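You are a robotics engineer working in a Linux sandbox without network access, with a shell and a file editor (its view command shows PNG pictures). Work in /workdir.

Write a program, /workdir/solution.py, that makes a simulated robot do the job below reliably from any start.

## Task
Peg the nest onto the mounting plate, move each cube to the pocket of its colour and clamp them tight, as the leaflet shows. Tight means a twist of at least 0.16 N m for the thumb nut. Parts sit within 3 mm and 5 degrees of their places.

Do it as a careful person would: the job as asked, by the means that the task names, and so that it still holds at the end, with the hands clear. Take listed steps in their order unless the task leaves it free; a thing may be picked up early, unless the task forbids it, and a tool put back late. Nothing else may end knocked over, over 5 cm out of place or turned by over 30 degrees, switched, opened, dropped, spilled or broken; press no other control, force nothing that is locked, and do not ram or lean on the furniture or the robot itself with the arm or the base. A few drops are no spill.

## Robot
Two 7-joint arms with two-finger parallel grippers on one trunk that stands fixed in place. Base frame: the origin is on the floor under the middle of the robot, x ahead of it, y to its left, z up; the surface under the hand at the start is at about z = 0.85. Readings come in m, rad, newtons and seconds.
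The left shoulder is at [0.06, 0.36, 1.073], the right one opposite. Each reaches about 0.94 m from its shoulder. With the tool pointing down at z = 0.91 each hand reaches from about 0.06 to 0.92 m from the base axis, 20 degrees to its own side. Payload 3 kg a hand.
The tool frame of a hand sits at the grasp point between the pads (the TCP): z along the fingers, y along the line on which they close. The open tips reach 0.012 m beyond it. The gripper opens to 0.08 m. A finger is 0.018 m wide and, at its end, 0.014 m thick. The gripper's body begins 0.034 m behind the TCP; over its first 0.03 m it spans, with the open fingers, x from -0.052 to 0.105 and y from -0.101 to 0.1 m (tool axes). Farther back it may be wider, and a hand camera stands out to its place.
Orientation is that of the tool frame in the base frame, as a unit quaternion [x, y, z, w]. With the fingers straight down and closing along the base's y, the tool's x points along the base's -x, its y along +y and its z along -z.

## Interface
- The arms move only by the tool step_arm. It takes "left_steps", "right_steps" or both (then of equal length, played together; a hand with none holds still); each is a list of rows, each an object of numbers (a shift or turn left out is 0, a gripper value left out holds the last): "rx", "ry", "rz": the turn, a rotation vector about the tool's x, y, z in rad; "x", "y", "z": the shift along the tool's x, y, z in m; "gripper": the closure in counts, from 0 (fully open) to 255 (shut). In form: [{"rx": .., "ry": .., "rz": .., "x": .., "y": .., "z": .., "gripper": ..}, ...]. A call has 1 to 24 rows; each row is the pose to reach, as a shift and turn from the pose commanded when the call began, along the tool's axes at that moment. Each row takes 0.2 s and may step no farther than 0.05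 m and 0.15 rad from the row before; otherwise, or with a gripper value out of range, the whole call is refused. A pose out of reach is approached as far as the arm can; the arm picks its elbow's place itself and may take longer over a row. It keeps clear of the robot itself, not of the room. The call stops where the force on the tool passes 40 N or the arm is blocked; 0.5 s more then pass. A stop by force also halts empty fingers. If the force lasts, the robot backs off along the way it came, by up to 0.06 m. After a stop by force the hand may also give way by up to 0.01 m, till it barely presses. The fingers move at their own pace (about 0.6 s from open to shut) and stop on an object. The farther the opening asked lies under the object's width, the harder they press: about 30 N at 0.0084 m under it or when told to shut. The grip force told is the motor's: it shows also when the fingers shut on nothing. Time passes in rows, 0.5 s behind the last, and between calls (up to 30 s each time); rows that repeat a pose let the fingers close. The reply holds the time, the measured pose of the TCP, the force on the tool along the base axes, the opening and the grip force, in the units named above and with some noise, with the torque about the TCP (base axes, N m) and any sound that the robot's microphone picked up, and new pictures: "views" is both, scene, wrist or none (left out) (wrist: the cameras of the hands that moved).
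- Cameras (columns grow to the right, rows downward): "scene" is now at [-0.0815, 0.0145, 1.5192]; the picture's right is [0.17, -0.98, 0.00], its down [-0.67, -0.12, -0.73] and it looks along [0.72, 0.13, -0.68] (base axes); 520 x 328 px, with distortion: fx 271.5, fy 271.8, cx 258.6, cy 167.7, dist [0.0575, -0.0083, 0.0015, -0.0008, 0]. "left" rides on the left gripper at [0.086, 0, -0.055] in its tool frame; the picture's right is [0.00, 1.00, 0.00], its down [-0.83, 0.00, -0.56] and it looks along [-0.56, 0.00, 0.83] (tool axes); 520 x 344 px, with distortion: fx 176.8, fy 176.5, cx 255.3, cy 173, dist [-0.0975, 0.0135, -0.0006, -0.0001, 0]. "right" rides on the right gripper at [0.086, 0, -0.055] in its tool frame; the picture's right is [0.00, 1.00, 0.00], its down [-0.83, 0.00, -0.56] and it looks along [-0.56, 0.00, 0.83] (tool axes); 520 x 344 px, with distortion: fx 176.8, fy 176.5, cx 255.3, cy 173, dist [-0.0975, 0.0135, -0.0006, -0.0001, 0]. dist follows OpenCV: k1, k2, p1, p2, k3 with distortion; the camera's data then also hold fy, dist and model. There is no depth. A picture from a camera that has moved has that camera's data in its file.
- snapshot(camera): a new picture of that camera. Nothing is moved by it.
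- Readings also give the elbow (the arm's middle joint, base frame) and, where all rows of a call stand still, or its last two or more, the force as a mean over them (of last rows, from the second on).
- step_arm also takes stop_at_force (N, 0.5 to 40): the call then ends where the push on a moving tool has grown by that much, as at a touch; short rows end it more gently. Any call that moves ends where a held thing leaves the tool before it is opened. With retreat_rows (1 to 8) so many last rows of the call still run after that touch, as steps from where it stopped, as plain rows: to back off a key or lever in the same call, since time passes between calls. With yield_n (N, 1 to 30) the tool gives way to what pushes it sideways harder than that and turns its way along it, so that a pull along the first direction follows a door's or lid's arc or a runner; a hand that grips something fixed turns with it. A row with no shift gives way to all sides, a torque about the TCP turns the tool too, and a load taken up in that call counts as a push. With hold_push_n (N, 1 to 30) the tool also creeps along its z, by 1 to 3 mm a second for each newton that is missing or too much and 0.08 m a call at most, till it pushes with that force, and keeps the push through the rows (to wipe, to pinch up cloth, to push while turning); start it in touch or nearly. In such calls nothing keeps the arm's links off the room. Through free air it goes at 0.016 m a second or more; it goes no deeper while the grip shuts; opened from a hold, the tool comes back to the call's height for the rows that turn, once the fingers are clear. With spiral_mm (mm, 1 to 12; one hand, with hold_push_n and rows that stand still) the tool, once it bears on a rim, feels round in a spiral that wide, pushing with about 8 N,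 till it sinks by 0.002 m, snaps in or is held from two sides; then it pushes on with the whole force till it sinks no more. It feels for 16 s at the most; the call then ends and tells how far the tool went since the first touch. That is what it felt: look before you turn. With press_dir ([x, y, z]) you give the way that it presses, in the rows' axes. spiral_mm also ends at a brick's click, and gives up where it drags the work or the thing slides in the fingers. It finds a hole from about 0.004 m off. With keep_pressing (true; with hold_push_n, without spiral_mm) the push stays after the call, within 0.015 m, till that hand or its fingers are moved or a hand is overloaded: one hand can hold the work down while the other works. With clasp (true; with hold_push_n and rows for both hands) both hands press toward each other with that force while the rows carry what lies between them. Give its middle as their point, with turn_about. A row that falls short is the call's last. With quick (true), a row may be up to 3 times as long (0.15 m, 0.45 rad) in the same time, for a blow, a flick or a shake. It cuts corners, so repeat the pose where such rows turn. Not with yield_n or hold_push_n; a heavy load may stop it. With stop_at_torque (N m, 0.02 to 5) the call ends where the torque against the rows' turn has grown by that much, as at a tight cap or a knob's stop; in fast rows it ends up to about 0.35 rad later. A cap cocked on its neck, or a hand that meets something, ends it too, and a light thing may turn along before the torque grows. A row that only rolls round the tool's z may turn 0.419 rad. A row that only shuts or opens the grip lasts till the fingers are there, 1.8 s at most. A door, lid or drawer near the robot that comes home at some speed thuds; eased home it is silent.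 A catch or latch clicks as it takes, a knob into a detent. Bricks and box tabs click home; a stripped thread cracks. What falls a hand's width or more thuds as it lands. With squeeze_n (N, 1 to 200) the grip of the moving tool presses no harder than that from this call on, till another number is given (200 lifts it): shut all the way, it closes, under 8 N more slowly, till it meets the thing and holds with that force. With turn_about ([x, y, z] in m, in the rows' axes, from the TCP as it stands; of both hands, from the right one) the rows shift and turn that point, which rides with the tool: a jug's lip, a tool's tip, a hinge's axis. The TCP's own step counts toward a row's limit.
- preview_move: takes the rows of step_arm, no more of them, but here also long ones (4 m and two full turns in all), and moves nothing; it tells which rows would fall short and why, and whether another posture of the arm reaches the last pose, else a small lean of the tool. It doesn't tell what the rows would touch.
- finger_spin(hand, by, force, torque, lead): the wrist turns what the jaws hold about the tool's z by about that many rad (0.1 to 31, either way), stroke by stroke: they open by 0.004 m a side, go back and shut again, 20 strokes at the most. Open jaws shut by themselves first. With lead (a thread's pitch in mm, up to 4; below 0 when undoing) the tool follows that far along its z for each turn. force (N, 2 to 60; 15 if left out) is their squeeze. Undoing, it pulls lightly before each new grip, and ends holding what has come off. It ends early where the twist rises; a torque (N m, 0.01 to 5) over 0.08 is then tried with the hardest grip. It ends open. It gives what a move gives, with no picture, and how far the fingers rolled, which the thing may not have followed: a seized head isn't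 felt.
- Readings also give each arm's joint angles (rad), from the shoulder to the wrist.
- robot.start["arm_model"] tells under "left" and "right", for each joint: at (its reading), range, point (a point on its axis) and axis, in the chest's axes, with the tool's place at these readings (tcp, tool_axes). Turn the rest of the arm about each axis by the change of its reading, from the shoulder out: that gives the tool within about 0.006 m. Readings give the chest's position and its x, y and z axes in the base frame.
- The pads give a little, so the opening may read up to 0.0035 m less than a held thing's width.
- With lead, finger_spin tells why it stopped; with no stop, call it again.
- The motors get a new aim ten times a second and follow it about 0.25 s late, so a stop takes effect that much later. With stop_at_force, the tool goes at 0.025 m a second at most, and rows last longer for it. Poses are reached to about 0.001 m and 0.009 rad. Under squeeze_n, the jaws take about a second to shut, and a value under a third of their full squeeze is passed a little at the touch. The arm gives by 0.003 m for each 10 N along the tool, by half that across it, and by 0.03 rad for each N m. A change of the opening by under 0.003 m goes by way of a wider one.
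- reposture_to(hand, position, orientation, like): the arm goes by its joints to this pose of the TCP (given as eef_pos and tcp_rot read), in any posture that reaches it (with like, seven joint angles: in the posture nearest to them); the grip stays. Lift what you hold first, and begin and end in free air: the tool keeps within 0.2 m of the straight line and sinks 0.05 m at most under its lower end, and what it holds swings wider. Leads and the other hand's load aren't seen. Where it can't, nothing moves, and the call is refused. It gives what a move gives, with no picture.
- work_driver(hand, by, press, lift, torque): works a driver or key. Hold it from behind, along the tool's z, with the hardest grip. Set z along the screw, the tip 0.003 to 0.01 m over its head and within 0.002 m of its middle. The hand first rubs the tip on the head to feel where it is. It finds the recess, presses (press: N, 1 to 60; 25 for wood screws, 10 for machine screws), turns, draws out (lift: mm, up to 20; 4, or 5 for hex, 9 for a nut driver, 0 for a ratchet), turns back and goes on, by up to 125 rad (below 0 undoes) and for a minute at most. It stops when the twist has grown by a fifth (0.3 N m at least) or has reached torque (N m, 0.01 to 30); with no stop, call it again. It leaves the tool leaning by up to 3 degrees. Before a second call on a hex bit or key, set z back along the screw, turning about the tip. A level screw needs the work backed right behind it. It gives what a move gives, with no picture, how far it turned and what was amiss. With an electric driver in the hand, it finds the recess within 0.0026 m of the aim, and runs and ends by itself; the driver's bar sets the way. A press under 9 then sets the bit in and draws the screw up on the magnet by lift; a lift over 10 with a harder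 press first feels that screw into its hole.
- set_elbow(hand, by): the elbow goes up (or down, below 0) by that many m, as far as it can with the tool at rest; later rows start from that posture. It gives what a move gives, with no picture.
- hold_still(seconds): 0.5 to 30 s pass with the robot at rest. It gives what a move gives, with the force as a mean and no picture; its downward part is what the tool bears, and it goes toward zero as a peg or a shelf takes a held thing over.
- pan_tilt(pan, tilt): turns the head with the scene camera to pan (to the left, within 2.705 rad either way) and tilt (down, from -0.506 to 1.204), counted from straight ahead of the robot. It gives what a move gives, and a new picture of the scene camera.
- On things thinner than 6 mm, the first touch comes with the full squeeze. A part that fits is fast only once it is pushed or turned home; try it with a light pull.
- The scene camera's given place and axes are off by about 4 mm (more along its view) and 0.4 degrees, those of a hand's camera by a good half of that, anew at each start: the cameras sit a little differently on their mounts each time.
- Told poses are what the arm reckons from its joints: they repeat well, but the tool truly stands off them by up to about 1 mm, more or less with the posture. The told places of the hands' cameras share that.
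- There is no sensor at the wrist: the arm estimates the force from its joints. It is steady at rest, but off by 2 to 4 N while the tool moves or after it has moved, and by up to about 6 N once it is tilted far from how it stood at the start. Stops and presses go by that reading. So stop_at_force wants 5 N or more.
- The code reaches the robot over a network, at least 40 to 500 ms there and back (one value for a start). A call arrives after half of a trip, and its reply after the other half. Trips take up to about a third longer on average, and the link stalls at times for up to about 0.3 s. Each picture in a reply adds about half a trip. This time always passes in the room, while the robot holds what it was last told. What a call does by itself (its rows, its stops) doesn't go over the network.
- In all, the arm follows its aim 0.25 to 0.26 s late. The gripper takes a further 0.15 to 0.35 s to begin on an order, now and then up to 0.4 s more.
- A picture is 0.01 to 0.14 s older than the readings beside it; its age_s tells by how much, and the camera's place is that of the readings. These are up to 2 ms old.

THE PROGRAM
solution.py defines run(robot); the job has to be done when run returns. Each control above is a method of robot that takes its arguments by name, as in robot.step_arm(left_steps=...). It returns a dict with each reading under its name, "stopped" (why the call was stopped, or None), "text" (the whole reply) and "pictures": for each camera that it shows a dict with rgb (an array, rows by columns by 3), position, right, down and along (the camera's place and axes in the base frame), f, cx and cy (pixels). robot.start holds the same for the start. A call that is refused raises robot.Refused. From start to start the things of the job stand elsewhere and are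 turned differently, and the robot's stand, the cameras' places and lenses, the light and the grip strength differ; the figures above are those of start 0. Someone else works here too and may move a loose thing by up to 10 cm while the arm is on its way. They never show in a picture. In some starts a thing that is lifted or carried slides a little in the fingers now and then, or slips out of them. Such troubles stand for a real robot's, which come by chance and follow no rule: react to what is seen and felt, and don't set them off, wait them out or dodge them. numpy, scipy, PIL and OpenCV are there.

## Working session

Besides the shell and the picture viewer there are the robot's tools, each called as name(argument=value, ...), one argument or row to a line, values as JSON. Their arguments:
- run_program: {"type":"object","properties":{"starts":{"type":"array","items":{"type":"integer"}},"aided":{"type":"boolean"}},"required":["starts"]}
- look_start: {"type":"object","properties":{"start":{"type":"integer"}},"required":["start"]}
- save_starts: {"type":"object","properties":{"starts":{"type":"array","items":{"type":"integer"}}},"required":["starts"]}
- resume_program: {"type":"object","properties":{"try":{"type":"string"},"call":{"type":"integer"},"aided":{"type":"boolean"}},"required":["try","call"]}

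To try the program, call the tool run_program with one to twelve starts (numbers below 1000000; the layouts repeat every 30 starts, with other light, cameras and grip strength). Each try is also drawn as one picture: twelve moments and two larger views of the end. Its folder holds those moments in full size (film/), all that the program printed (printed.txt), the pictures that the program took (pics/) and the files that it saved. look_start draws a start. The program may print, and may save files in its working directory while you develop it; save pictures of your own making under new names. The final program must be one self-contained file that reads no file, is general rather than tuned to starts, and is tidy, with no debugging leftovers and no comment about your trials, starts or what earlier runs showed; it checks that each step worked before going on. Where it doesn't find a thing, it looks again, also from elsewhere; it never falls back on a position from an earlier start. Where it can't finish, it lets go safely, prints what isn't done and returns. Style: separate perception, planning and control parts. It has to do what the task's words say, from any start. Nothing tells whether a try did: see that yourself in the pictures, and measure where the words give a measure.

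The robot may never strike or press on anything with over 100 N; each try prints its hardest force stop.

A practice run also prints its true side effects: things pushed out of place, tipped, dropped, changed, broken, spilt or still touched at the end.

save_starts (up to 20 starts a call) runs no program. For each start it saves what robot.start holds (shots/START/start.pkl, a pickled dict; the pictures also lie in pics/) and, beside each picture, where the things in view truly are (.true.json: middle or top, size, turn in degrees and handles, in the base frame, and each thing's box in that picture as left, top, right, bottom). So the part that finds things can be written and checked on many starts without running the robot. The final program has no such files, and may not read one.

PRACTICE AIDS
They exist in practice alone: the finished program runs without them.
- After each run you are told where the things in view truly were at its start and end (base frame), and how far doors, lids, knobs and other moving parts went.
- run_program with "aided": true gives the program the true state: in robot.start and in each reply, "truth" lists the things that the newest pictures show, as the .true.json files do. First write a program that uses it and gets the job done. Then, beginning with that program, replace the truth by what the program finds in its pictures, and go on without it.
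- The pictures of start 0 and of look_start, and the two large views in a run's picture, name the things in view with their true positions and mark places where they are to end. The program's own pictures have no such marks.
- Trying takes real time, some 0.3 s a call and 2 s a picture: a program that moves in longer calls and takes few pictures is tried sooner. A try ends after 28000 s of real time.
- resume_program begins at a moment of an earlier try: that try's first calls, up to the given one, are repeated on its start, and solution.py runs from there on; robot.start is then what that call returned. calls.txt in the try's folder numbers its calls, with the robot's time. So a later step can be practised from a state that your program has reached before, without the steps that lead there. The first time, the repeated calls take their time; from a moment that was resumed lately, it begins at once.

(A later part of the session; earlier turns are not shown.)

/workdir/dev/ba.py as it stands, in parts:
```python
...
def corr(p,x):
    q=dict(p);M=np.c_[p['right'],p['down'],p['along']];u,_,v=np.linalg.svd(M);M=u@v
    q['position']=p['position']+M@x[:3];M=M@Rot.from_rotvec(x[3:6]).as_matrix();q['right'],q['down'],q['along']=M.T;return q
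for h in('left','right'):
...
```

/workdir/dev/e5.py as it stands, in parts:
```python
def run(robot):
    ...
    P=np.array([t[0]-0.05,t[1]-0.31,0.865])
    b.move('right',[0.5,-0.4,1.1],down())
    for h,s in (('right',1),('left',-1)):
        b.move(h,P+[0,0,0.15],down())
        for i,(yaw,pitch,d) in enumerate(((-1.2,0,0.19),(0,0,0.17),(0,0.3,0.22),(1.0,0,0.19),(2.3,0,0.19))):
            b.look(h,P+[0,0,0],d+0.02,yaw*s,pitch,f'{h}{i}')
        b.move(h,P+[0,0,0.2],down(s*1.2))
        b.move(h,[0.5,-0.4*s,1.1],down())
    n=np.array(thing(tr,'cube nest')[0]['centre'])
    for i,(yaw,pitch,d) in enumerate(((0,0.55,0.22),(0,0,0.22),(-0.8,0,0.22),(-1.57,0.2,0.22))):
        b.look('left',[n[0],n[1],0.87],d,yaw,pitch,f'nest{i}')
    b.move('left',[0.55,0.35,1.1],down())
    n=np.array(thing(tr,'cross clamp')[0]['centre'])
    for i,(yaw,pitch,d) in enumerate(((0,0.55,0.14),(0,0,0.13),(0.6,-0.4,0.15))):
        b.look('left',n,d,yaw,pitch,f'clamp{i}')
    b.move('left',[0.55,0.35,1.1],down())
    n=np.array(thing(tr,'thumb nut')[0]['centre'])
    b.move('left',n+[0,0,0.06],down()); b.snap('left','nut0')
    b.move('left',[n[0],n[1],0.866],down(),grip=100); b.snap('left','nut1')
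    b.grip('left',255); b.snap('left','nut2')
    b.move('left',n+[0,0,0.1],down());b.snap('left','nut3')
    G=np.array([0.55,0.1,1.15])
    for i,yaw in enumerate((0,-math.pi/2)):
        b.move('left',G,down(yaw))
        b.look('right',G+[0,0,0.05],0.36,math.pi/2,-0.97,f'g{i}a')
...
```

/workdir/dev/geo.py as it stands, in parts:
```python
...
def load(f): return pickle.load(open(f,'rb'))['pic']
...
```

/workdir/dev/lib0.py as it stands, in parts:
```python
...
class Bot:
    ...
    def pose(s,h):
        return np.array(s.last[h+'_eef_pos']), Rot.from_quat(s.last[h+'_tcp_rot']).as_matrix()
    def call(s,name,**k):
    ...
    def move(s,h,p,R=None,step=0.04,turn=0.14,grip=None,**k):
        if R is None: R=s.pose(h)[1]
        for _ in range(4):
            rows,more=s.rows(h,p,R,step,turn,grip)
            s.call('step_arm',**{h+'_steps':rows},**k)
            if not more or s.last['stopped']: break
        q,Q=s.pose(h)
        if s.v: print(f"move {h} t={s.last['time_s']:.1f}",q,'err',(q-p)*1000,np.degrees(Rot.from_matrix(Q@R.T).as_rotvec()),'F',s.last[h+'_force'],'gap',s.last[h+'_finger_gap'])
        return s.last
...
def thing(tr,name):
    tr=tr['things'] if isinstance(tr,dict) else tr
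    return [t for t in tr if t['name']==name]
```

```bash
cd /workdir && mkdir -p dev/parts && cat > dev/parts/10_head.py <<'E'
"""Build the cube fixture as its leaflet shows.

The nest is pegged onto the mounting plate, the blue, red and white cubes go
into their pockets, the cross clamp goes over the post and the thumb nut is
spun on and tightened.

Perception fits solid models of the parts to the pictures of the hand cameras,
planning picks grasps that are in reach and clear of everything else, control
turns poses into rows for the arms, and the job ties these together and checks
each step.  Units are m, rad and N; a pose is a 4 x 4 matrix.
"""
import itertools
import math
from dataclasses import dataclass, field, replace

import cv2
import numpy as np
from scipy.optimize import least_squares
from scipy.spatial.transform import Rotation

# --------------------------------------------------------------------------
# Geometry
# --------------------------------------------------------------------------

QUARTER = math.pi / 2
UP = np.array([0.0, 0.0, 1.0])


def turn(vector):
    return Rotation.from_rotvec(vector).as_matrix()


def turn_vector(rotation):
    return Rotation.from_matrix(rotation).as_rotvec()


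def frame(position=(0, 0, 0), rotation=np.eye(3)):
    pose = np.eye(4)
    pose[:3, :3], pose[:3, 3] = rotation, position
    return pose


def upright(x=0.0, y=0.0, z=0.0, yaw=0.0):
    return frame((x, y, z), turn(UP * yaw))


def inverse(pose):
    return frame(-pose[:3, :3].T @ pose[:3, 3], pose[:3, :3].T)


def transform(pose, points):
    return np.asarray(points, float) @ pose[:3, :3].T + pose[:3, 3]


def shifted(pose, offset):
    return frame(pose[:3, 3] + offset, pose[:3, :3])


def raised(pose, height):
    return shifted(pose, UP * height)


def wrap(angle, period=2 * math.pi):
    return (angle + period / 2) % period - period / 2


def yaw_of(pose):
    return math.atan2(pose[1, 0] - pose[0, 1], pose[0, 0] + pose[1, 1])


def tilt_of(pose):
    return math.acos(np.clip(pose[2, 2], -1, 1))


def levelled(pose):
    return upright(*pose[:3, 3], yaw_of(pose))


def flat_distance(a, b):
    return float(np.linalg.norm(a[:2, 3] - b[:2, 3]))


def unit(vectors):
    return vectors / np.maximum(np.linalg.norm(vectors, axis=-1, keepdims=True), 1e-12)


@dataclass(frozen=True)
class Solid:
    """A box, or a cylinder about its z, given by its middle and half sizes."""
    pose: np.ndarray
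    half: np.ndarray
    paint: str = "other"
    round: bool = False
    traced: bool = False

    def moved(self, pose):
        return replace(self, pose=pose @ self.pose)


def box(x, y, z, paint="other", traced=False, yaw=0.0):
    """A box from its spans; a single number stands for a span of that width about 0."""
    spans = np.array([(-s / 2, s / 2) if np.isscalar(s) else sorted(s) for s in (x, y, z)])
    pose = upright(yaw=yaw) @ frame(spans.mean(1))
    return Solid(pose, np.ptp(spans, axis=1) / 2, paint, False, traced)


def cylinder(diameter, z, paint, traced=False, at=(0, 0)):
    solid = box(diameter, diameter, z, paint, traced).moved(upright(*at))
    return replace(solid, round=True)


def placed(solids, pose):
    return [solid.moved(pose) for solid in solids]


E
cat > dev/parts/20_models.py <<'E'
# --------------------------------------------------------------------------
# The parts and the hand
# --------------------------------------------------------------------------

TABLE_Z = 0.85
PLATE_WIDTH, PLATE_HEIGHT, PEG_OFFSET, PEG_LENGTH = 0.2, 0.015, 0.0468, 0.008
POCKET_OFFSET, PATCH_WIDTH = 0.0355, 0.037
FLOOR_Z, RIM_Z, POST_Z, STUD_Z = 0.005, 0.014, 0.073, 0.093     # over the nest's underside
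POST_WIDTH, THREAD_PITCH_MM = 0.012, 1.25
CUBE_SIZE = 0.05
HUB_WIDTH, HUB_HEIGHT, ARM_HEIGHT = 0.028, 0.02, 0.006
NUT_WIDTH, NUT_HEIGHT, BOSS_HEIGHT = 0.028, 0.016, 0.005
SKIN = 0.0002

# In the order of the leaflet, as seen from the robot: x away from it, y to its left.
POCKETS = (("blue", 1, 1), ("blue", -1, 1), ("red", 1, -1), ("white", -1, -1))
CORNERS = tuple(itertools.product((-1, 1), repeat=2))
PLATE_HOLES = ([(0.0232, (0, 0))] + [(0.0052, (0, s * 0.055)) for s in (-1, 1)]
               + [(0.0072, (i * PEG_OFFSET, j * PEG_OFFSET)) for i, j in CORNERS])

PAINTS = {"blue": (0.25, 0.5, 1.2), "red": (1.4, 0.55, 0.5), "white": (1.3, 1.3, 1.3),
          "orange": (1.3, 0.7, 0.35), "gold": (0.8, 0.65, 0.25), "steel": (1.0, 1.0, 1.0),
          "dark": (0.3, 0.3, 0.3)}


@dataclass(frozen=True, eq=False)
class Part:
    """A kind of thing.  Its origin is the middle of its underside (the plate: of its top)."""
    name: str
    solids: list
    period: float = QUARTER     # the turn about z after which it looks the same


def nest_solids():
    solids = [box(0.132, 0.132, (0, FLOOR_Z), "dark"),
              box(POST_WIDTH, POST_WIDTH, (RIM_Z, POST_Z - 0.002), traced=True, yaw=QUARTER / 2),
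              cylinder(0.008, (POST_Z - 0.002, STUD_Z), "other")]
    for colour, i, j in POCKETS:
        pocket = [box(PATCH_WIDTH, PATCH_WIDTH, (FLOOR_Z, FLOOR_Z + SKIN), colour, traced=True)]
        pocket += [box((0.026, 0.0285), 0.057, (FLOOR_Z, RIM_Z), "dark", yaw=k * QUARTER)
                   for k in range(4)]
        solids += placed(pocket, upright(i * POCKET_OFFSET, j * POCKET_OFFSET))
    return solids


PLATE = Part("mounting plate",
             [box(PLATE_WIDTH, PLATE_WIDTH, (-PLATE_HEIGHT, -SKIN), "steel")]
             + [cylinder(d, (-SKIN, 0), "dark", True, at) for d, at in PLATE_HOLES], math.pi)
NEST = Part("nest", nest_solids(), 2 * math.pi)
CUBES = {colour: Part(colour + " cube", [box(CUBE_SIZE, CUBE_SIZE, (0, CUBE_SIZE), colour, True)])
         for colour in ("blue", "red", "white")}
CLAMP = Part("cross clamp",
             [box(0.12, 0.016, (0, ARM_HEIGHT), "orange", True, k * QUARTER) for k in range(2)]
             + [box(HUB_WIDTH, HUB_WIDTH, (0, HUB_HEIGHT), "orange", True),
                box(0.0128, 0.0128, (HUB_HEIGHT, HUB_HEIGHT + SKIN), "dark", True)])
NUT = Part("thumb nut",
           [cylinder(NUT_WIDTH, (BOSS_HEIGHT, NUT_HEIGHT), "gold", True),
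            cylinder(0.014, (0, BOSS_HEIGHT), "gold"),
            cylinder(0.009, (NUT_HEIGHT, NUT_HEIGHT + SKIN), "dark", True)])

FULL_GAP, TIP_REACH = 0.08, 0.012
HAND_BODY = [box(0.05, 0.206, (-0.11, -0.034)), box((-0.052, -0.025), 0.034, (-0.082, -0.045)),
             box((0.073, 0.111), 0.036, (-0.084, -0.048)), box((0.02, 0.09), 0.012, (-0.1, -0.07)),
             box(0.09, 0.09, (-0.26, -0.11)), box(0.13, 0.13, (-0.155, -0.11))]


def finger_solids(gap):
    profile = ((0.019, 0.0, 0.0155, -0.006, TIP_REACH), (0.022, 0.009, 0.021, -0.016, -0.006),
               (0.025, 0.011, 0.027, -0.036, -0.016))
    return [box(width, (side * (gap / 2 + inner), side * (gap / 2 + outer)), (back, front), "finger")
            for side in (-1, 1) for width, inner, outer, back, front in profile]


E
cat > dev/parts/30_view.py <<'E'
# --------------------------------------------------------------------------
# Perception: pictures
# --------------------------------------------------------------------------

WORK_AREA = ((0.3, 1.12), (-0.75, 0.75))


class View:
    """One picture with its camera; `hand` holds the solids of the hand that hide a part of it."""

    def __init__(self, picture, correction=np.zeros(6), hand=()):
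        axes = np.column_stack([picture["right"], picture["down"], picture["along"]])
        self.told = frame(picture["position"], Rotation.from_matrix(axes).as_matrix())
        self.pose = corrected(self.told, correction)
        self.focal = np.array([picture["f"], picture.get("fy", picture["f"])])
        self.centre = np.array([picture["cx"], picture["cy"]])
        self.dist = np.array(picture.get("dist", np.zeros(5)), float)
        self.hand = list(hand)
        self.image = cv2.GaussianBlur(np.asarray(picture["rgb"], np.float32), (0, 0), 0.6) + 6
        self.size = np.array(self.image.shape[1::-1])
        self.image /= self._table_colour()

    @property
    def eye(self):
        return self.pose[:3, 3]

    def project(self, points, pose=None):
        """Pixels of points; those behind the camera or far outside its field land outside."""
        pose = self.pose if pose is None else pose
        local = (points - pose[:3, 3]) @ pose[:3, :3]
        x, y = np.moveaxis(local[..., :2] / np.maximum(local[..., 2:], 1e-6), -1, 0)
        k1, k2, p1, p2, k3 = self.dist
        r2 = np.minimum(x * x + y * y, 9.0)
        radial = 1 + r2 * (k1 + r2 * (k2 + r2 * k3))
        bent = np.stack([x * radial + 2 * p1 * x * y + p2 * (r2 + 2 * x * x),
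                         y * radial + p1 * (r2 + 2 * y * y) + 2 * p2 * x * y], -1)
        return np.where((r2 < 9.0)[..., None], bent * self.focal + self.centre, -99.0)

    def contains(self, pixels, margin=2):
        return np.all((pixels >= margin) & (pixels < self.size - 1 - margin), axis=-1)

    def sees(self, points):
        """Which points lie in the picture and are not behind the hand."""
        hidden = cast(self.eye, points - self.eye, self.hand)[0] < 1
        return self.contains(self.project(points)) & ~hidden

    def sample(self, pixels):
        grid = np.asarray(pixels, np.float32).reshape(-1, pixels.shape[-2], 2)
        colours = cv2.remap(self.image, grid, None, cv2.INTER_CUBIC, borderMode=cv2.BORDER_REPLICATE)
        return np.maximum(colours, 0.01).reshape(pixels.shape[:-1] + (3,))

    def _table_colour(self):
        """The colour of the grey table, by which brightness and colour cast are taken out."""
        points = plane_grid(WORK_AREA, 0.012, TABLE_Z).reshape(-1, 3)
        points = points[self.sees(points)]
        colours = self.sample(self.project(points)) if len(points) > 50 else self.image[::4, ::4]
        logs = np.log(colours.reshape(-1, 3))
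        logs = logs[np.ptp(logs, axis=1) <= max(0.35, np.percentile(np.ptp(logs, axis=1), 10))]
        level = logs.mean(1)
        lit = level >= np.percentile(level, 30)
        return np.exp(np.median(logs[lit] - level[lit, None], axis=0) + np.percentile(level, 60))


def corrected(camera, correction):
    return camera @ frame(correction[:3], turn(correction[3:]))


def plane_grid(area, step, z):
    xs, ys = (np.arange(low, high, step) for low, high in area)
    x, y = np.meshgrid(xs, ys)
    return np.stack([x, y, np.full_like(x, z)], -1)


def ramp(value, low, high):
    return np.clip((value - low) / (high - low), 0, 1)


def likeness(paint, rgb):
    """How well colours that are relative to the table's match a paint, from 0 to 1."""
    r, g, b = np.moveaxis(rgb, -1, 0)
    if paint == "white":
        return ramp(g, 0.4, 0.9) * ramp(np.abs(r - b) / g, 0.4, 0.25)
    if paint == "dark":
        return ramp(g, 0.9, 0.45)
    high, low = (b, r) if paint == "blue" else (r, b)
    hue = (g - low) / np.maximum(high - low, 1e-3)
    least, most = {"blue": (-0.1, 0.39), "red": (-0.2, 0.22), "orange": (0.22, 0.56),
                   "gold": (0.58, 1.1)}[paint]
    return (ramp(high / low, 1.25, 1.7) * ramp(hue, least - 0.05, least + 0.05)
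            * ramp(hue, most + 0.05, most - 0.05))


def cast(eye, rays, solids):
    """Where rays from the eye first meet the solids: (multiple of the ray, index, face)."""
    depth = np.full(len(rays), np.inf)
    index = np.full(len(rays), -1)
    face = np.zeros(len(rays), int)
    for number, solid in enumerate(solids):
        start = (eye - solid.pose[:3, 3]) @ solid.pose[:3, :3]
        way = rays @ solid.pose[:3, :3]
        way = np.where(np.abs(way) < 1e-12, 1e-12, way)
        enter = (-np.sign(way) * solid.half - start) / way
        leave = (np.sign(way) * solid.half - start) / way
        if solid.round:
            square = np.sum(way[:, :2] ** 2, axis=1)
            middle = -way[:, :2] @ start[:2] / square
            inside = middle ** 2 - (start[:2] @ start[:2] - solid.half[0] ** 2) / square
            chord = np.sign(inside) * np.sqrt(np.abs(inside))
            enter[:, :2], leave[:, :2] = (middle - chord)[:, None], (middle + chord)[:, None]
        first = enter.max(1)
        hit = (first < leave.min(1)) & (first > 0) & (first < depth)
        depth[hit], index[hit], face[hit] = first[hit], number, enter[hit].argmax(1)
    return depth, index, face


E
cat > dev/parts/40_fit.py <<'E'
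# --------------------------------------------------------------------------
# Perception: fitting a part's edges to pictures
# --------------------------------------------------------------------------

# How far a fit may stray from its guess: shifts along, then turns about, x, y and z.
ON_TABLE = (0.02, 0.02, 0.001, 0.004, 0.004, 0.5)
ANY_POSE = (0.02, 0.02, 0.006, 0.1, 0.1, 0.5)
PIXEL_NOISE = 0.5


@dataclass
class Match:
    """A part's fitted pose, with the shares of its edges and faces that the pictures bear out."""
    part: Part
    pose: np.ndarray
    support: float
    colour: float
    count: int

    @property
    def quality(self):
        return self.support * self.colour if self.count >= 15 else 0.0


def edge_points(solids, spacing):
    """Points and tangents along the edges of the solids that are traced."""
    points, tangents = [], []
    for solid in (s for s in solids if s.traced):
        thin = solid.half[2] < 2 * SKIN
        lines = []
        if solid.round:
            angles = np.linspace(0, 2 * math.pi, max(12, int(12 * solid.half[0] / spacing)), False)
            ring = np.column_stack([np.cos(angles), np.sin(angles), np.zeros_like(angles)])
            lines = [((ring + UP * side) * solid.half, np.cross(UP, ring))
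                     for side in ((1,) if thin else (-1, 1))]
        else:
            for axis, corner in itertools.product(range(2 if thin else 3), CORNERS):
                count = max(1, int(2 * solid.half[axis] / spacing))
                steps = np.linspace(-1, 1, count + 2)[1:-1]
                line = np.insert(np.tile(corner, (count, 1)).astype(float), axis, steps, 1)
                if not thin or corner[1] > 0:
                    lines.append((line * solid.half, np.tile(np.eye(3)[axis], (count, 1))))
        points += [transform(solid.pose, line) for line, _ in lines]
        tangents += [along @ solid.pose[:3, :3].T for _, along in lines]
    return np.vstack(points), np.vstack(tangents)


def colour_step(paint_a, paint_b):
    """The way in which the colour changes from one paint to another; zeros if it is unknown."""
    a, b = PAINTS.get(paint_a), PAINTS.get(paint_b)
    step = np.subtract(b or (0, 0, 0), a or (0, 0, 0)).astype(float)
    if a is None or b is None:
        step -= step.mean()
    return unit(step) if np.linalg.norm(step) > 0.1 else np.zeros(3)


def visible_edges(view, solids, others):
    """The solids' edges that show in a view: points, normals in the picture, colour steps."""
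    distance = np.linalg.norm(solids[0].pose[:3, 3] - view.eye)
    points, tangents = edge_points(solids, min(0.004, 2.5 * distance / view.focal[0]))
    scene = solids + list(others) + view.hand
    rays = points - view.eye
    length = np.linalg.norm(rays, axis=1, keepdims=True)
    across = unit(np.cross(rays, tangents)) * length / view.focal[0]
    pixels = view.project(points)
    keep = view.contains(pixels, 4) & (cast(view.eye, rays, scene)[0] > 1 - 0.0007 / length[:, 0])
    sides = [cast(view.eye, rays + across * side, scene) for side in (-1.2, 1.2)]
    for depth, index, _ in sides + [cast(view.eye, rays + across * s, scene) for s in (-3, 3)]:
        keep &= (index < len(scene) - len(view.hand)) | (depth > 1.15)
    (_, index_a, face_a), (_, index_b, face_b) = sides
    paints = [solid.paint for solid in scene] + ["other"]
    keep &= (index_a != index_b) | (face_a != face_b)
    keep &= (index_a >= 0) | (index_b >= 0)
    pairs = [(paints[a], paints[b]) for a, b in zip(index_a[keep], index_b[keep])]
    known = {pair: colour_step(*pair) for pair in set(pairs)}
    steps = np.array([known[pair] for pair in pairs]).reshape(-1, 3)
    points, pixels = points[keep], pixels[keep]
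    along = unit(view.project(points + 1e-4 * tangents[keep]) - pixels)
    normals = along[:, ::-1] * (1, -1)
    normals *= np.sign(np.sum(normals * (view.project(points + across[keep]) - pixels), 1))[:, None]
    return points, normals, steps


def find_edges(view, points, normals, steps, reach):
    """Look along the normals for the edges: where they lie, and how clear they are (0 to 1)."""
    offsets = np.arange(-reach - 1.5, reach + 1.6, 0.5)
    along = normals[:, ::-1] * (1, -1)
    line = view.project(points)[:, None] + offsets[None, :, None] * normals[:, None]
    profile = np.mean([view.sample(line + s * along[:, None]) for s in (-0.8, 0, 0.8)], axis=0)
    change = profile[:, 2:] - profile[:, :-2]
    signed = np.einsum("nkc,nc->nk", change, steps)
    slope = np.where(steps.any(1)[:, None], signed, np.linalg.norm(change, axis=2))
    contrast = slope / (profile[:, 1:-1].mean(2) + 0.25)
    before, here, after = slope[:, :-2], slope[:, 1:-1], slope[:, 2:]
    clear = np.maximum(contrast[:, 1:-1], 0)
    peak = (here >= before) & (here > after)
    merit = peak * clear / (clear + 0.15) * np.exp(-0.5 * (offsets[2:-2] / reach) ** 2)
    best = (np.arange(len(points)), merit.argmax(1))
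    bend = np.minimum(before[best] - 2 * here[best] + after[best], -1e-9)
    offset = offsets[2:-2][best[1]] + np.clip(0.25 * (before[best] - after[best]) / bend, -0.5, 0.5)
    pixels = view.project(points) + offset[:, None] * normals
    return pixels, peak[best] * ramp(clear[best], 0.015, 0.07)


def observe(view, part, pose, reach, others=()):
    """The part's edges as a view shows them: own points, normals, pixels and weights."""
    points, normals, steps = visible_edges(view, placed(part.solids, pose), others)
    if not len(points):
        return points, normals, normals, np.zeros(0)
    pixels, weights = find_edges(view, points, normals, steps, reach)
    return transform(inverse(pose), points), normals, pixels, weights


def edge_errors(view, pose, seen, camera=None):
    points, normals, pixels, _ = seen
    return np.sum((view.project(transform(pose, points), camera) - pixels) * normals, axis=1)


def nudged(pose, change, axes):
    return frame(pose[:3, 3] + axes @ change[:3], turn(axes @ change[3:]) @ pose[:3, :3])


def fit(part, guess, views, freedom, reach=5.0, axes=np.eye(3), others=(), start=np.zeros(6)):
    """Fit the part's edges to the views, beginning at the guess changed by `start`."""
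    change, prior = np.array(start, float), np.diag(1 / np.square(freedom))
    for span in (reach, reach * 0.7, max(reach * 0.45, 1.5), 1.5, 1.5):
        seen = [observe(view, part, nudged(guess, change, axes), span, others) for view in views]
        weights = np.concatenate([s[3] for s in seen])

        def errors(trial):
            pose = nudged(guess, trial, axes)
            return np.concatenate([edge_errors(view, pose, s) for view, s in zip(views, seen)])

        error = errors(change)
        slopes = np.column_stack([(errors(change + d) - error) / 1e-5 for d in np.eye(6) * 1e-5])
        step = np.zeros(6)
        for scale in np.geomspace(span * 0.7, max(span * 0.2, 0.4), 4):
            trust = weights / (1 + ((error + slopes @ step) / scale) ** 2) ** 2 / PIXEL_NOISE ** 2
            step = -np.linalg.solve(slopes.T @ (slopes * trust[:, None]) + prior,
                                    slopes.T @ (trust * error) + prior @ change)
        change += step
    pose = nudged(guess, change, axes)
    hits = weights * ramp(np.abs(errors(change)), 1.2, 0.6)
    return Match(part, pose, hits.sum() / max(len(hits), 1), colour_share(part, pose, views, others),
                 len(hits))


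def colour_share(part, pose, views, others=()):
    """The share of the part's visible painted tops that show their paint, for the worst paint."""
    solids, shares = placed(part.solids, pose), {}
    spread = np.array([(x, y, 1) for x in np.linspace(-0.7, 0.7, 5) for y in np.linspace(-0.7, 0.7, 5)])
    for view, (number, solid) in itertools.product(views, enumerate(solids)):
        if solid.traced and solid.paint in PAINTS and (solid.paint != "dark" or part is PLATE):
            points = transform(solid.pose, spread * solid.half * ((0.7, 0.7, 1) if solid.round else 1))
            first = cast(view.eye, points - view.eye, solids + list(others) + view.hand)[1]
            pixels = view.project(points)
            pixels = pixels[(first == number) & view.contains(pixels)]
            if len(pixels):
                shares.setdefault(solid.paint, []).extend(likeness(solid.paint, view.sample(pixels)))
    return min((float(np.mean(s)) for s in shares.values() if len(s) >= 8), default=0.0)


def calibrate(views, poses):
    """The error of a hand camera's mount and the plate's pose, from views of the plate's holes."""
    seen = [observe(view, PLATE, pose, 1.5) for view, pose in zip(views, poses)]
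    spread = np.array([0.003, 0.003, 0.004, 0.007, 0.007, 0.007])

    def errors(x):
        edges = [edge_errors(view, upright(*x[6:]), s, corrected(view.told, x[:6])) * s[3]
                 for view, s in zip(views, seen)]
        height = (x[8] - TABLE_Z - PLATE_HEIGHT) / 0.001
        return np.concatenate(edges + [PIXEL_NOISE * np.append(x[:6] / spread, height)])

    start = np.concatenate([np.zeros(6), poses[0][:3, 3], [yaw_of(poses[0])]])
    x = least_squares(errors, start, x_scale=0.001, loss="soft_l1", f_scale=PIXEL_NOISE).x
    return x[:6], upright(*x[6:])


E
cat > dev/parts/50_find.py <<'E'
# --------------------------------------------------------------------------
# Perception: searching the table
# --------------------------------------------------------------------------

class TopView:
    """A view as seen from straight above on one level, turned so that its x lies along a yaw."""

    def __init__(self, layers, origin, step, yaw):
        rows, columns = layers["seen"].shape
        cos, sin = abs(math.cos(yaw)), abs(math.sin(yaw))
        self.size = (int(columns * cos + rows * sin) + 1, int(columns * sin + rows * cos) + 1)
        spin = turn(UP * yaw)[:2, :2]
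        self.warp = np.column_stack([spin, np.array([columns, rows]) / 2 - spin @ self.size / 2])
        self.layers, self.origin, self.step, self.turned = layers, origin, step, {}

    def __getitem__(self, name):
        if name not in self.turned:
            if name in ("edge x", "edge y"):
                slope = cv2.Sobel(self["rgb"], -1, int(name == "edge x"), int(name == "edge y")) / 4
                contrast = np.linalg.norm(slope, axis=2) / (self["rgb"].mean(2) + 0.25)
                self.turned[name] = contrast / (contrast + 0.12)
            else:
                if name not in self.layers:
                    self.layers[name] = likeness(name, self.layers["rgb"]) * self.layers["seen"]
                self.turned[name] = cv2.warpAffine(self.layers[name].astype(np.float32), self.warp, self.size,
                                                   flags=cv2.INTER_LINEAR | cv2.WARP_INVERSE_MAP)
        return self.turned[name]

    def mean(self, name, width, length=None, at=(0, 0)):
        """For each cell, a layer's mean over a rectangle that lies `at` from that cell."""
        cells = [2 * int(round(s / self.step / 2 - 0.5 + 1e-6)) + 1 for s in (width, length or width)]
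        x, y = (int(round(s / self.step)) for s in at)
        return np.roll(cv2.blur(self[name], tuple(max(c, 1) for c in cells)), (-y, -x), (0, 1))

    def place(self, row, column):
        return self.origin + self.warp @ (column, row, 1) * self.step


def plate_score(top):
    hole = top.mean("light", 0.04) - top.mean("light", 0.014)
    small = [top.mean("light", 0.018, at=at) - top.mean("light", 0.005, at=at) for _, at in PLATE_HOLES[1:]]
    lines = np.minimum(top.mean("edge x", 0.05, 0.12, (0.04, 0)), top.mean("edge x", 0.05, 0.12, (-0.04, 0)))
    return (np.minimum(hole, 0.8) + np.mean(np.clip(small, -0.1, 0.15), axis=0) * 5 - 2 * lines) * top.mean("seen", 0.1)


def nest_score(top):
    def patch(colour, i, j):
        at = (i * POCKET_OFFSET, j * POCKET_OFFSET)
        return 2 * top.mean(colour, 0.034, at=at) - 1.5 * top.mean(colour, 0.06, at=at)
    return sum(patch(*pocket) for pocket in POCKETS) / 4


def clamp_score(top):
    arms = (top.mean("orange", 0.112, 0.014) + top.mean("orange", 0.014, 0.112)) / 2
    return arms - top.mean("orange", 0.12)


def nut_score(top):
    return top.mean("gold", 0.024) - top.mean("gold", 0.06)


def cube_score(colour):
    def score(top):
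        half = CUBE_SIZE / 2
        sides = [top.mean("edge x", 0.005, 0.04, (s * half, 0)) for s in (-1, 1)]
        sides += [top.mean("edge y", 0.04, 0.005, (0, s * half)) for s in (-1, 1)]
        rough = top.mean("edge x", 0.036) + top.mean("edge y", 0.036)
        outline = np.mean(np.sqrt(np.maximum(sides, 0)), axis=0) ** 2
        return (outline - rough * 0.7 + 0.2) * top.mean(colour, 0.044) ** 2 * top.mean("seen", 0.06) ** 2
    return score


@dataclass(frozen=True)
class Search:
    """How a part is looked for and when it counts as found."""
    score: object       # rates each cell of a TopView as the part's place
    rest: float         # the height of the part's origin when it lies on the table
    level: float        # the height over its origin at which the score looks
    yaws: np.ndarray
    freedom: tuple
    least_score: float
    least_quality: float


SEARCHES = {
    PLATE: Search(plate_score, TABLE_Z + PLATE_HEIGHT, 0, np.radians(np.arange(-12, 13, 3)),
                  (0.02, 0.02, 0.004, 0.01, 0.01, 0.5), 0.3, 0.3),
    NEST: Search(nest_score, TABLE_Z + 0.011, FLOOR_Z, np.radians(np.arange(0, 360, 10)), ANY_POSE, 0.3, 0.45),
    CLAMP: Search(clamp_score, TABLE_Z + 0.002, ARM_HEIGHT, np.radians(np.arange(0, 90, 6)),
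                  (0.02, 0.02, 0.004, 0.03, 0.03, 0.5), 0.3, 0.45),
    NUT: Search(nut_score, TABLE_Z, 0.012, np.zeros(1), (0.02, 0.02, 0.003, 0.2, 0.2, 0.01), 0.25, 0.3),
    **{part: Search(cube_score(colour), TABLE_Z, CUBE_SIZE, np.radians(np.arange(0, 90, 6)),
                    (0.02, 0.02, 0.002, 0.004, 0.004, 0.5), 0.2, 0.55) for colour, part in CUBES.items()},
}


def around(pose, radius):
    return tuple((middle - radius, middle + radius) for middle in pose[:2, 3])


def candidates(part, view, area, lift, count):
    """The likeliest poses of a part in one view, if it lies flat, `lift` over the table."""
    search, step = SEARCHES[part], 0.002
    points = plane_grid(area, step, search.rest + search.level + lift)
    coarse = points[::3, ::3]
    seen = view.sees(coarse.reshape(-1, 3)).reshape(coarse.shape[:2])
    seen &= np.linalg.norm(coarse - view.eye, axis=2) < 2.8 * (view.eye[2] - TABLE_Z)
    if not seen.any():
        return []
    rows, columns = (slice(3 * i.min(), 3 * i.max() + 3) for i in np.nonzero(seen))
    points = points[rows, columns]
    seen = np.kron(seen, np.ones((3, 3)))[rows, columns][:points.shape[0], :points.shape[1]]
    rgb = view.sample(view.project(points))
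    layers = {"rgb": rgb, "light": np.log(rgb[..., 1]), "seen": seen}
    found = []
    for yaw in search.yaws:
        top = TopView(layers, points[0, 0, :2], step, yaw)
        score = search.score(top).astype(np.float32) * (top["seen"] > 0.5)
        peaks = (score >= cv2.dilate(score, np.ones((15, 15)))) & (score > search.least_score)
        found += [(score[r, c], upright(*top.place(r, c), search.rest + lift, yaw))
                  for r, c in zip(*np.nonzero(peaks))]
    best = []
    for _, pose in sorted(found, key=lambda item: -item[0]):
        if len(best) < count and all(flat_distance(pose, other) > 0.012 for other in best):
            best.append(pose)
    return best


def find(part, views, area=WORK_AREA, lift=0.0, others=(), count=4):
    """All places in an area where the views show the part, the clearest first."""
    search, matches = SEARCHES[part], []
    for view in views:
        for guess in candidates(part, view, area, lift, count):
            if all(flat_distance(guess, m.pose) > 0.004 or m.quality < search.least_quality for m in matches):
                reach = np.clip(0.006 * view.focal[0] / np.linalg.norm(guess[:3, 3] - view.eye), 3, 8)
                matches.append(fit(part, guess, views, search.freedom, reach, others=others))
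    found = []
    for match in sorted(matches, key=lambda m: -m.quality):
        if match.quality >= search.least_quality and all(flat_distance(match.pose, m.pose) > 0.04 for m in found):
            found.append(match)
    return found


E
cat > dev/t_lib.py <<'E'
import glob,pickle,time,sys,os
_src=''.join(open(f).read() for f in sorted(glob.glob('/workdir/dev/parts/*.py')))
open('/workdir/tmp/_parts.py','w').write(_src)
sys.path.insert(0,'/workdir/tmp')
from _parts import *
import _parts as M
np.set_printoptions(precision=2, suppress=True, linewidth=170)
def loadv(f,corr=np.zeros(6)):
    d=pickle.load(open(f,'rb'));p=d['pic'];L=d['last'];hand=[]
    for h in('left','right'):
        T=frame(L[h+'_eef_pos'],Rotation.from_quat(L[h+'_tcp_rot']).as_matrix())
        if np.linalg.norm(T[:3,3]-p['position'])<0.12:
            hand=placed(finger_solids(L[h+'_finger_gap'])+HAND_BODY[:1],T); tool=T
    v=View(p,corr,hand); v.truth=d['truth']; v.last=L
    if hand: v.tool=tool
    return v
def draw(view,matches,sc=3,crop=True,others=()):
    im=cv2.resize((np.clip(view.image[...,::-1]*0.6,0,1)**0.85*255).astype(np.uint8),None,fx=sc,fy=sc,interpolation=cv2.INTER_CUBIC)
    allp=[]
    for m in matches:
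        s=observe(view,m.part,m.pose,1.5,others)
        if not len(s[0]): continue
        e=edge_errors(view,m.pose,s); px=view.project(transform(m.pose,s[0])); allp.append(px)
        for p,w,er in zip(px,s[3],e):
            q=((p+0.5)*sc-0.5)*16
            cv2.circle(im,(int(q[0]),int(q[1])),20,(0,255,0) if w>0.5 and abs(er)<0.7 else (255,0,255),-1,cv2.LINE_AA,4)
    if crop and allp:
        a=np.vstack(allp);c=(a.min(0)+a.max(0))/2*sc;h=int(crop)//2 if crop is not True else 150
        im=cv2.getRectSubPix(im,(2*h,2*h),(float(c[0]),float(c[1])))
    return im
def sheet(ims,cols,out='/workdir/tmp/a.png'):
    H=max(i.shape[0] for i in ims);W=max(i.shape[1] for i in ims)
    ims=[cv2.copyMakeBorder(i,0,H-i.shape[0],0,W-i.shape[1],0) for i in ims]
    while len(ims)%cols: ims.append(np.zeros_like(ims[0]))
    cv2.imwrite(out,np.vstack([np.hstack(ims[i:i+cols]) for i in range(0,len(ims),cols)]))
def label(im,t): cv2.putText(im,t,(3,14),0,0.45,(0,255,255),1,cv2.LINE_AA); return im
NAMES={'cube nest':NEST,'cross clamp':CLAMP,'thumb nut':NUT,'blue cube':CUBES['blue'],'red cube':CUBES['red'],'white cube':CUBES['white']}
def truepose(t):
    part=NAMES[t['name']]
    dz={NEST:0.0505-0.008,CLAMP:0.01,NUT:0.008}.get(part,0.025)
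    return upright(t['centre'][0],t['centre'][1],t['centre'][2]-dz,math.radians(t['yaw']+(90 if part is NEST else 0)))
def err(m,t):
    T=truepose(t); mid={NEST:0.0425,CLAMP:0.01,NUT:0.008}.get(m.part,0.025)
    return np.r_[(transform(m.pose,[0,0,mid])-t['centre'])*1000,math.degrees(wrap(yaw_of(m.pose)-yaw_of(T),m.part.period)) if m.part is not NUT else 0,math.degrees(tilt_of(m.pose))-t['tilt']]
E
cat > dev/t_survey.py <<'E'
from t_lib import *
for d in sorted(glob.glob('runs/007_*')):
    V={n:loadv(f'{d}/{n}.pkl') for n in('L1','L2','R1','R2')}
    T=list({(t['name'],tuple(t['centre'])):t for v in V.values() for t in v.truth}.values())
    o=[];t0=time.time()
    for part,vs in ((PLATE,'L1 L2'),(NEST,'L1 L2'),(CLAMP,'L1 L2'),(NUT,'L1 L2'),*[(c,'R1 R2') for c in CUBES.values()]):
        ms=find(part,[V[n] for n in vs.split()])
        ts=[t for t in T if NAMES.get(t['name']) is part]
        s=part.name.split()[0 if 'cube' in part.name else -1]+':'
        for m in ms:
            if part is PLATE: s+=f' ({m.pose[0,3]:.3f},{m.pose[1,3]:.3f}) q{m.support:.2f}/{m.colour:.2f}';continue
            e=min((err(m,t) for t in ts),key=lambda e:np.linalg.norm(e[:2]))
            s+=(f' {np.linalg.norm(e[:2]):.0f}mm,{e[3]:.0f}d' if np.linalg.norm(e[:2])<15 else f' FALSE({m.pose[0,3]:.2f},{m.pose[1,3]:.2f})')+f' q{m.support:.2f}/{m.colour:.2f}'
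        if len(ms)<max(1,len(ts)): s+=' MISS'
        o.append(s)
    print(d[-2:],f'{time.time()-t0:.1f}s',' | '.join(o))
E
PYTHONPATH=dev python3 dev/t_survey.py
```

```text
Traceback (most recent call last):
  File "/workdir/dev/t_survey.py", line 1, in <module>
    from t_lib import *
  File "/workdir/dev/t_lib.py", line 5, in <module>
    from _parts import *
  File "/workdir/tmp/_parts.py", line 16, in <module>
    import cv2
ModuleNotFoundError: No module named 'cv2'
```

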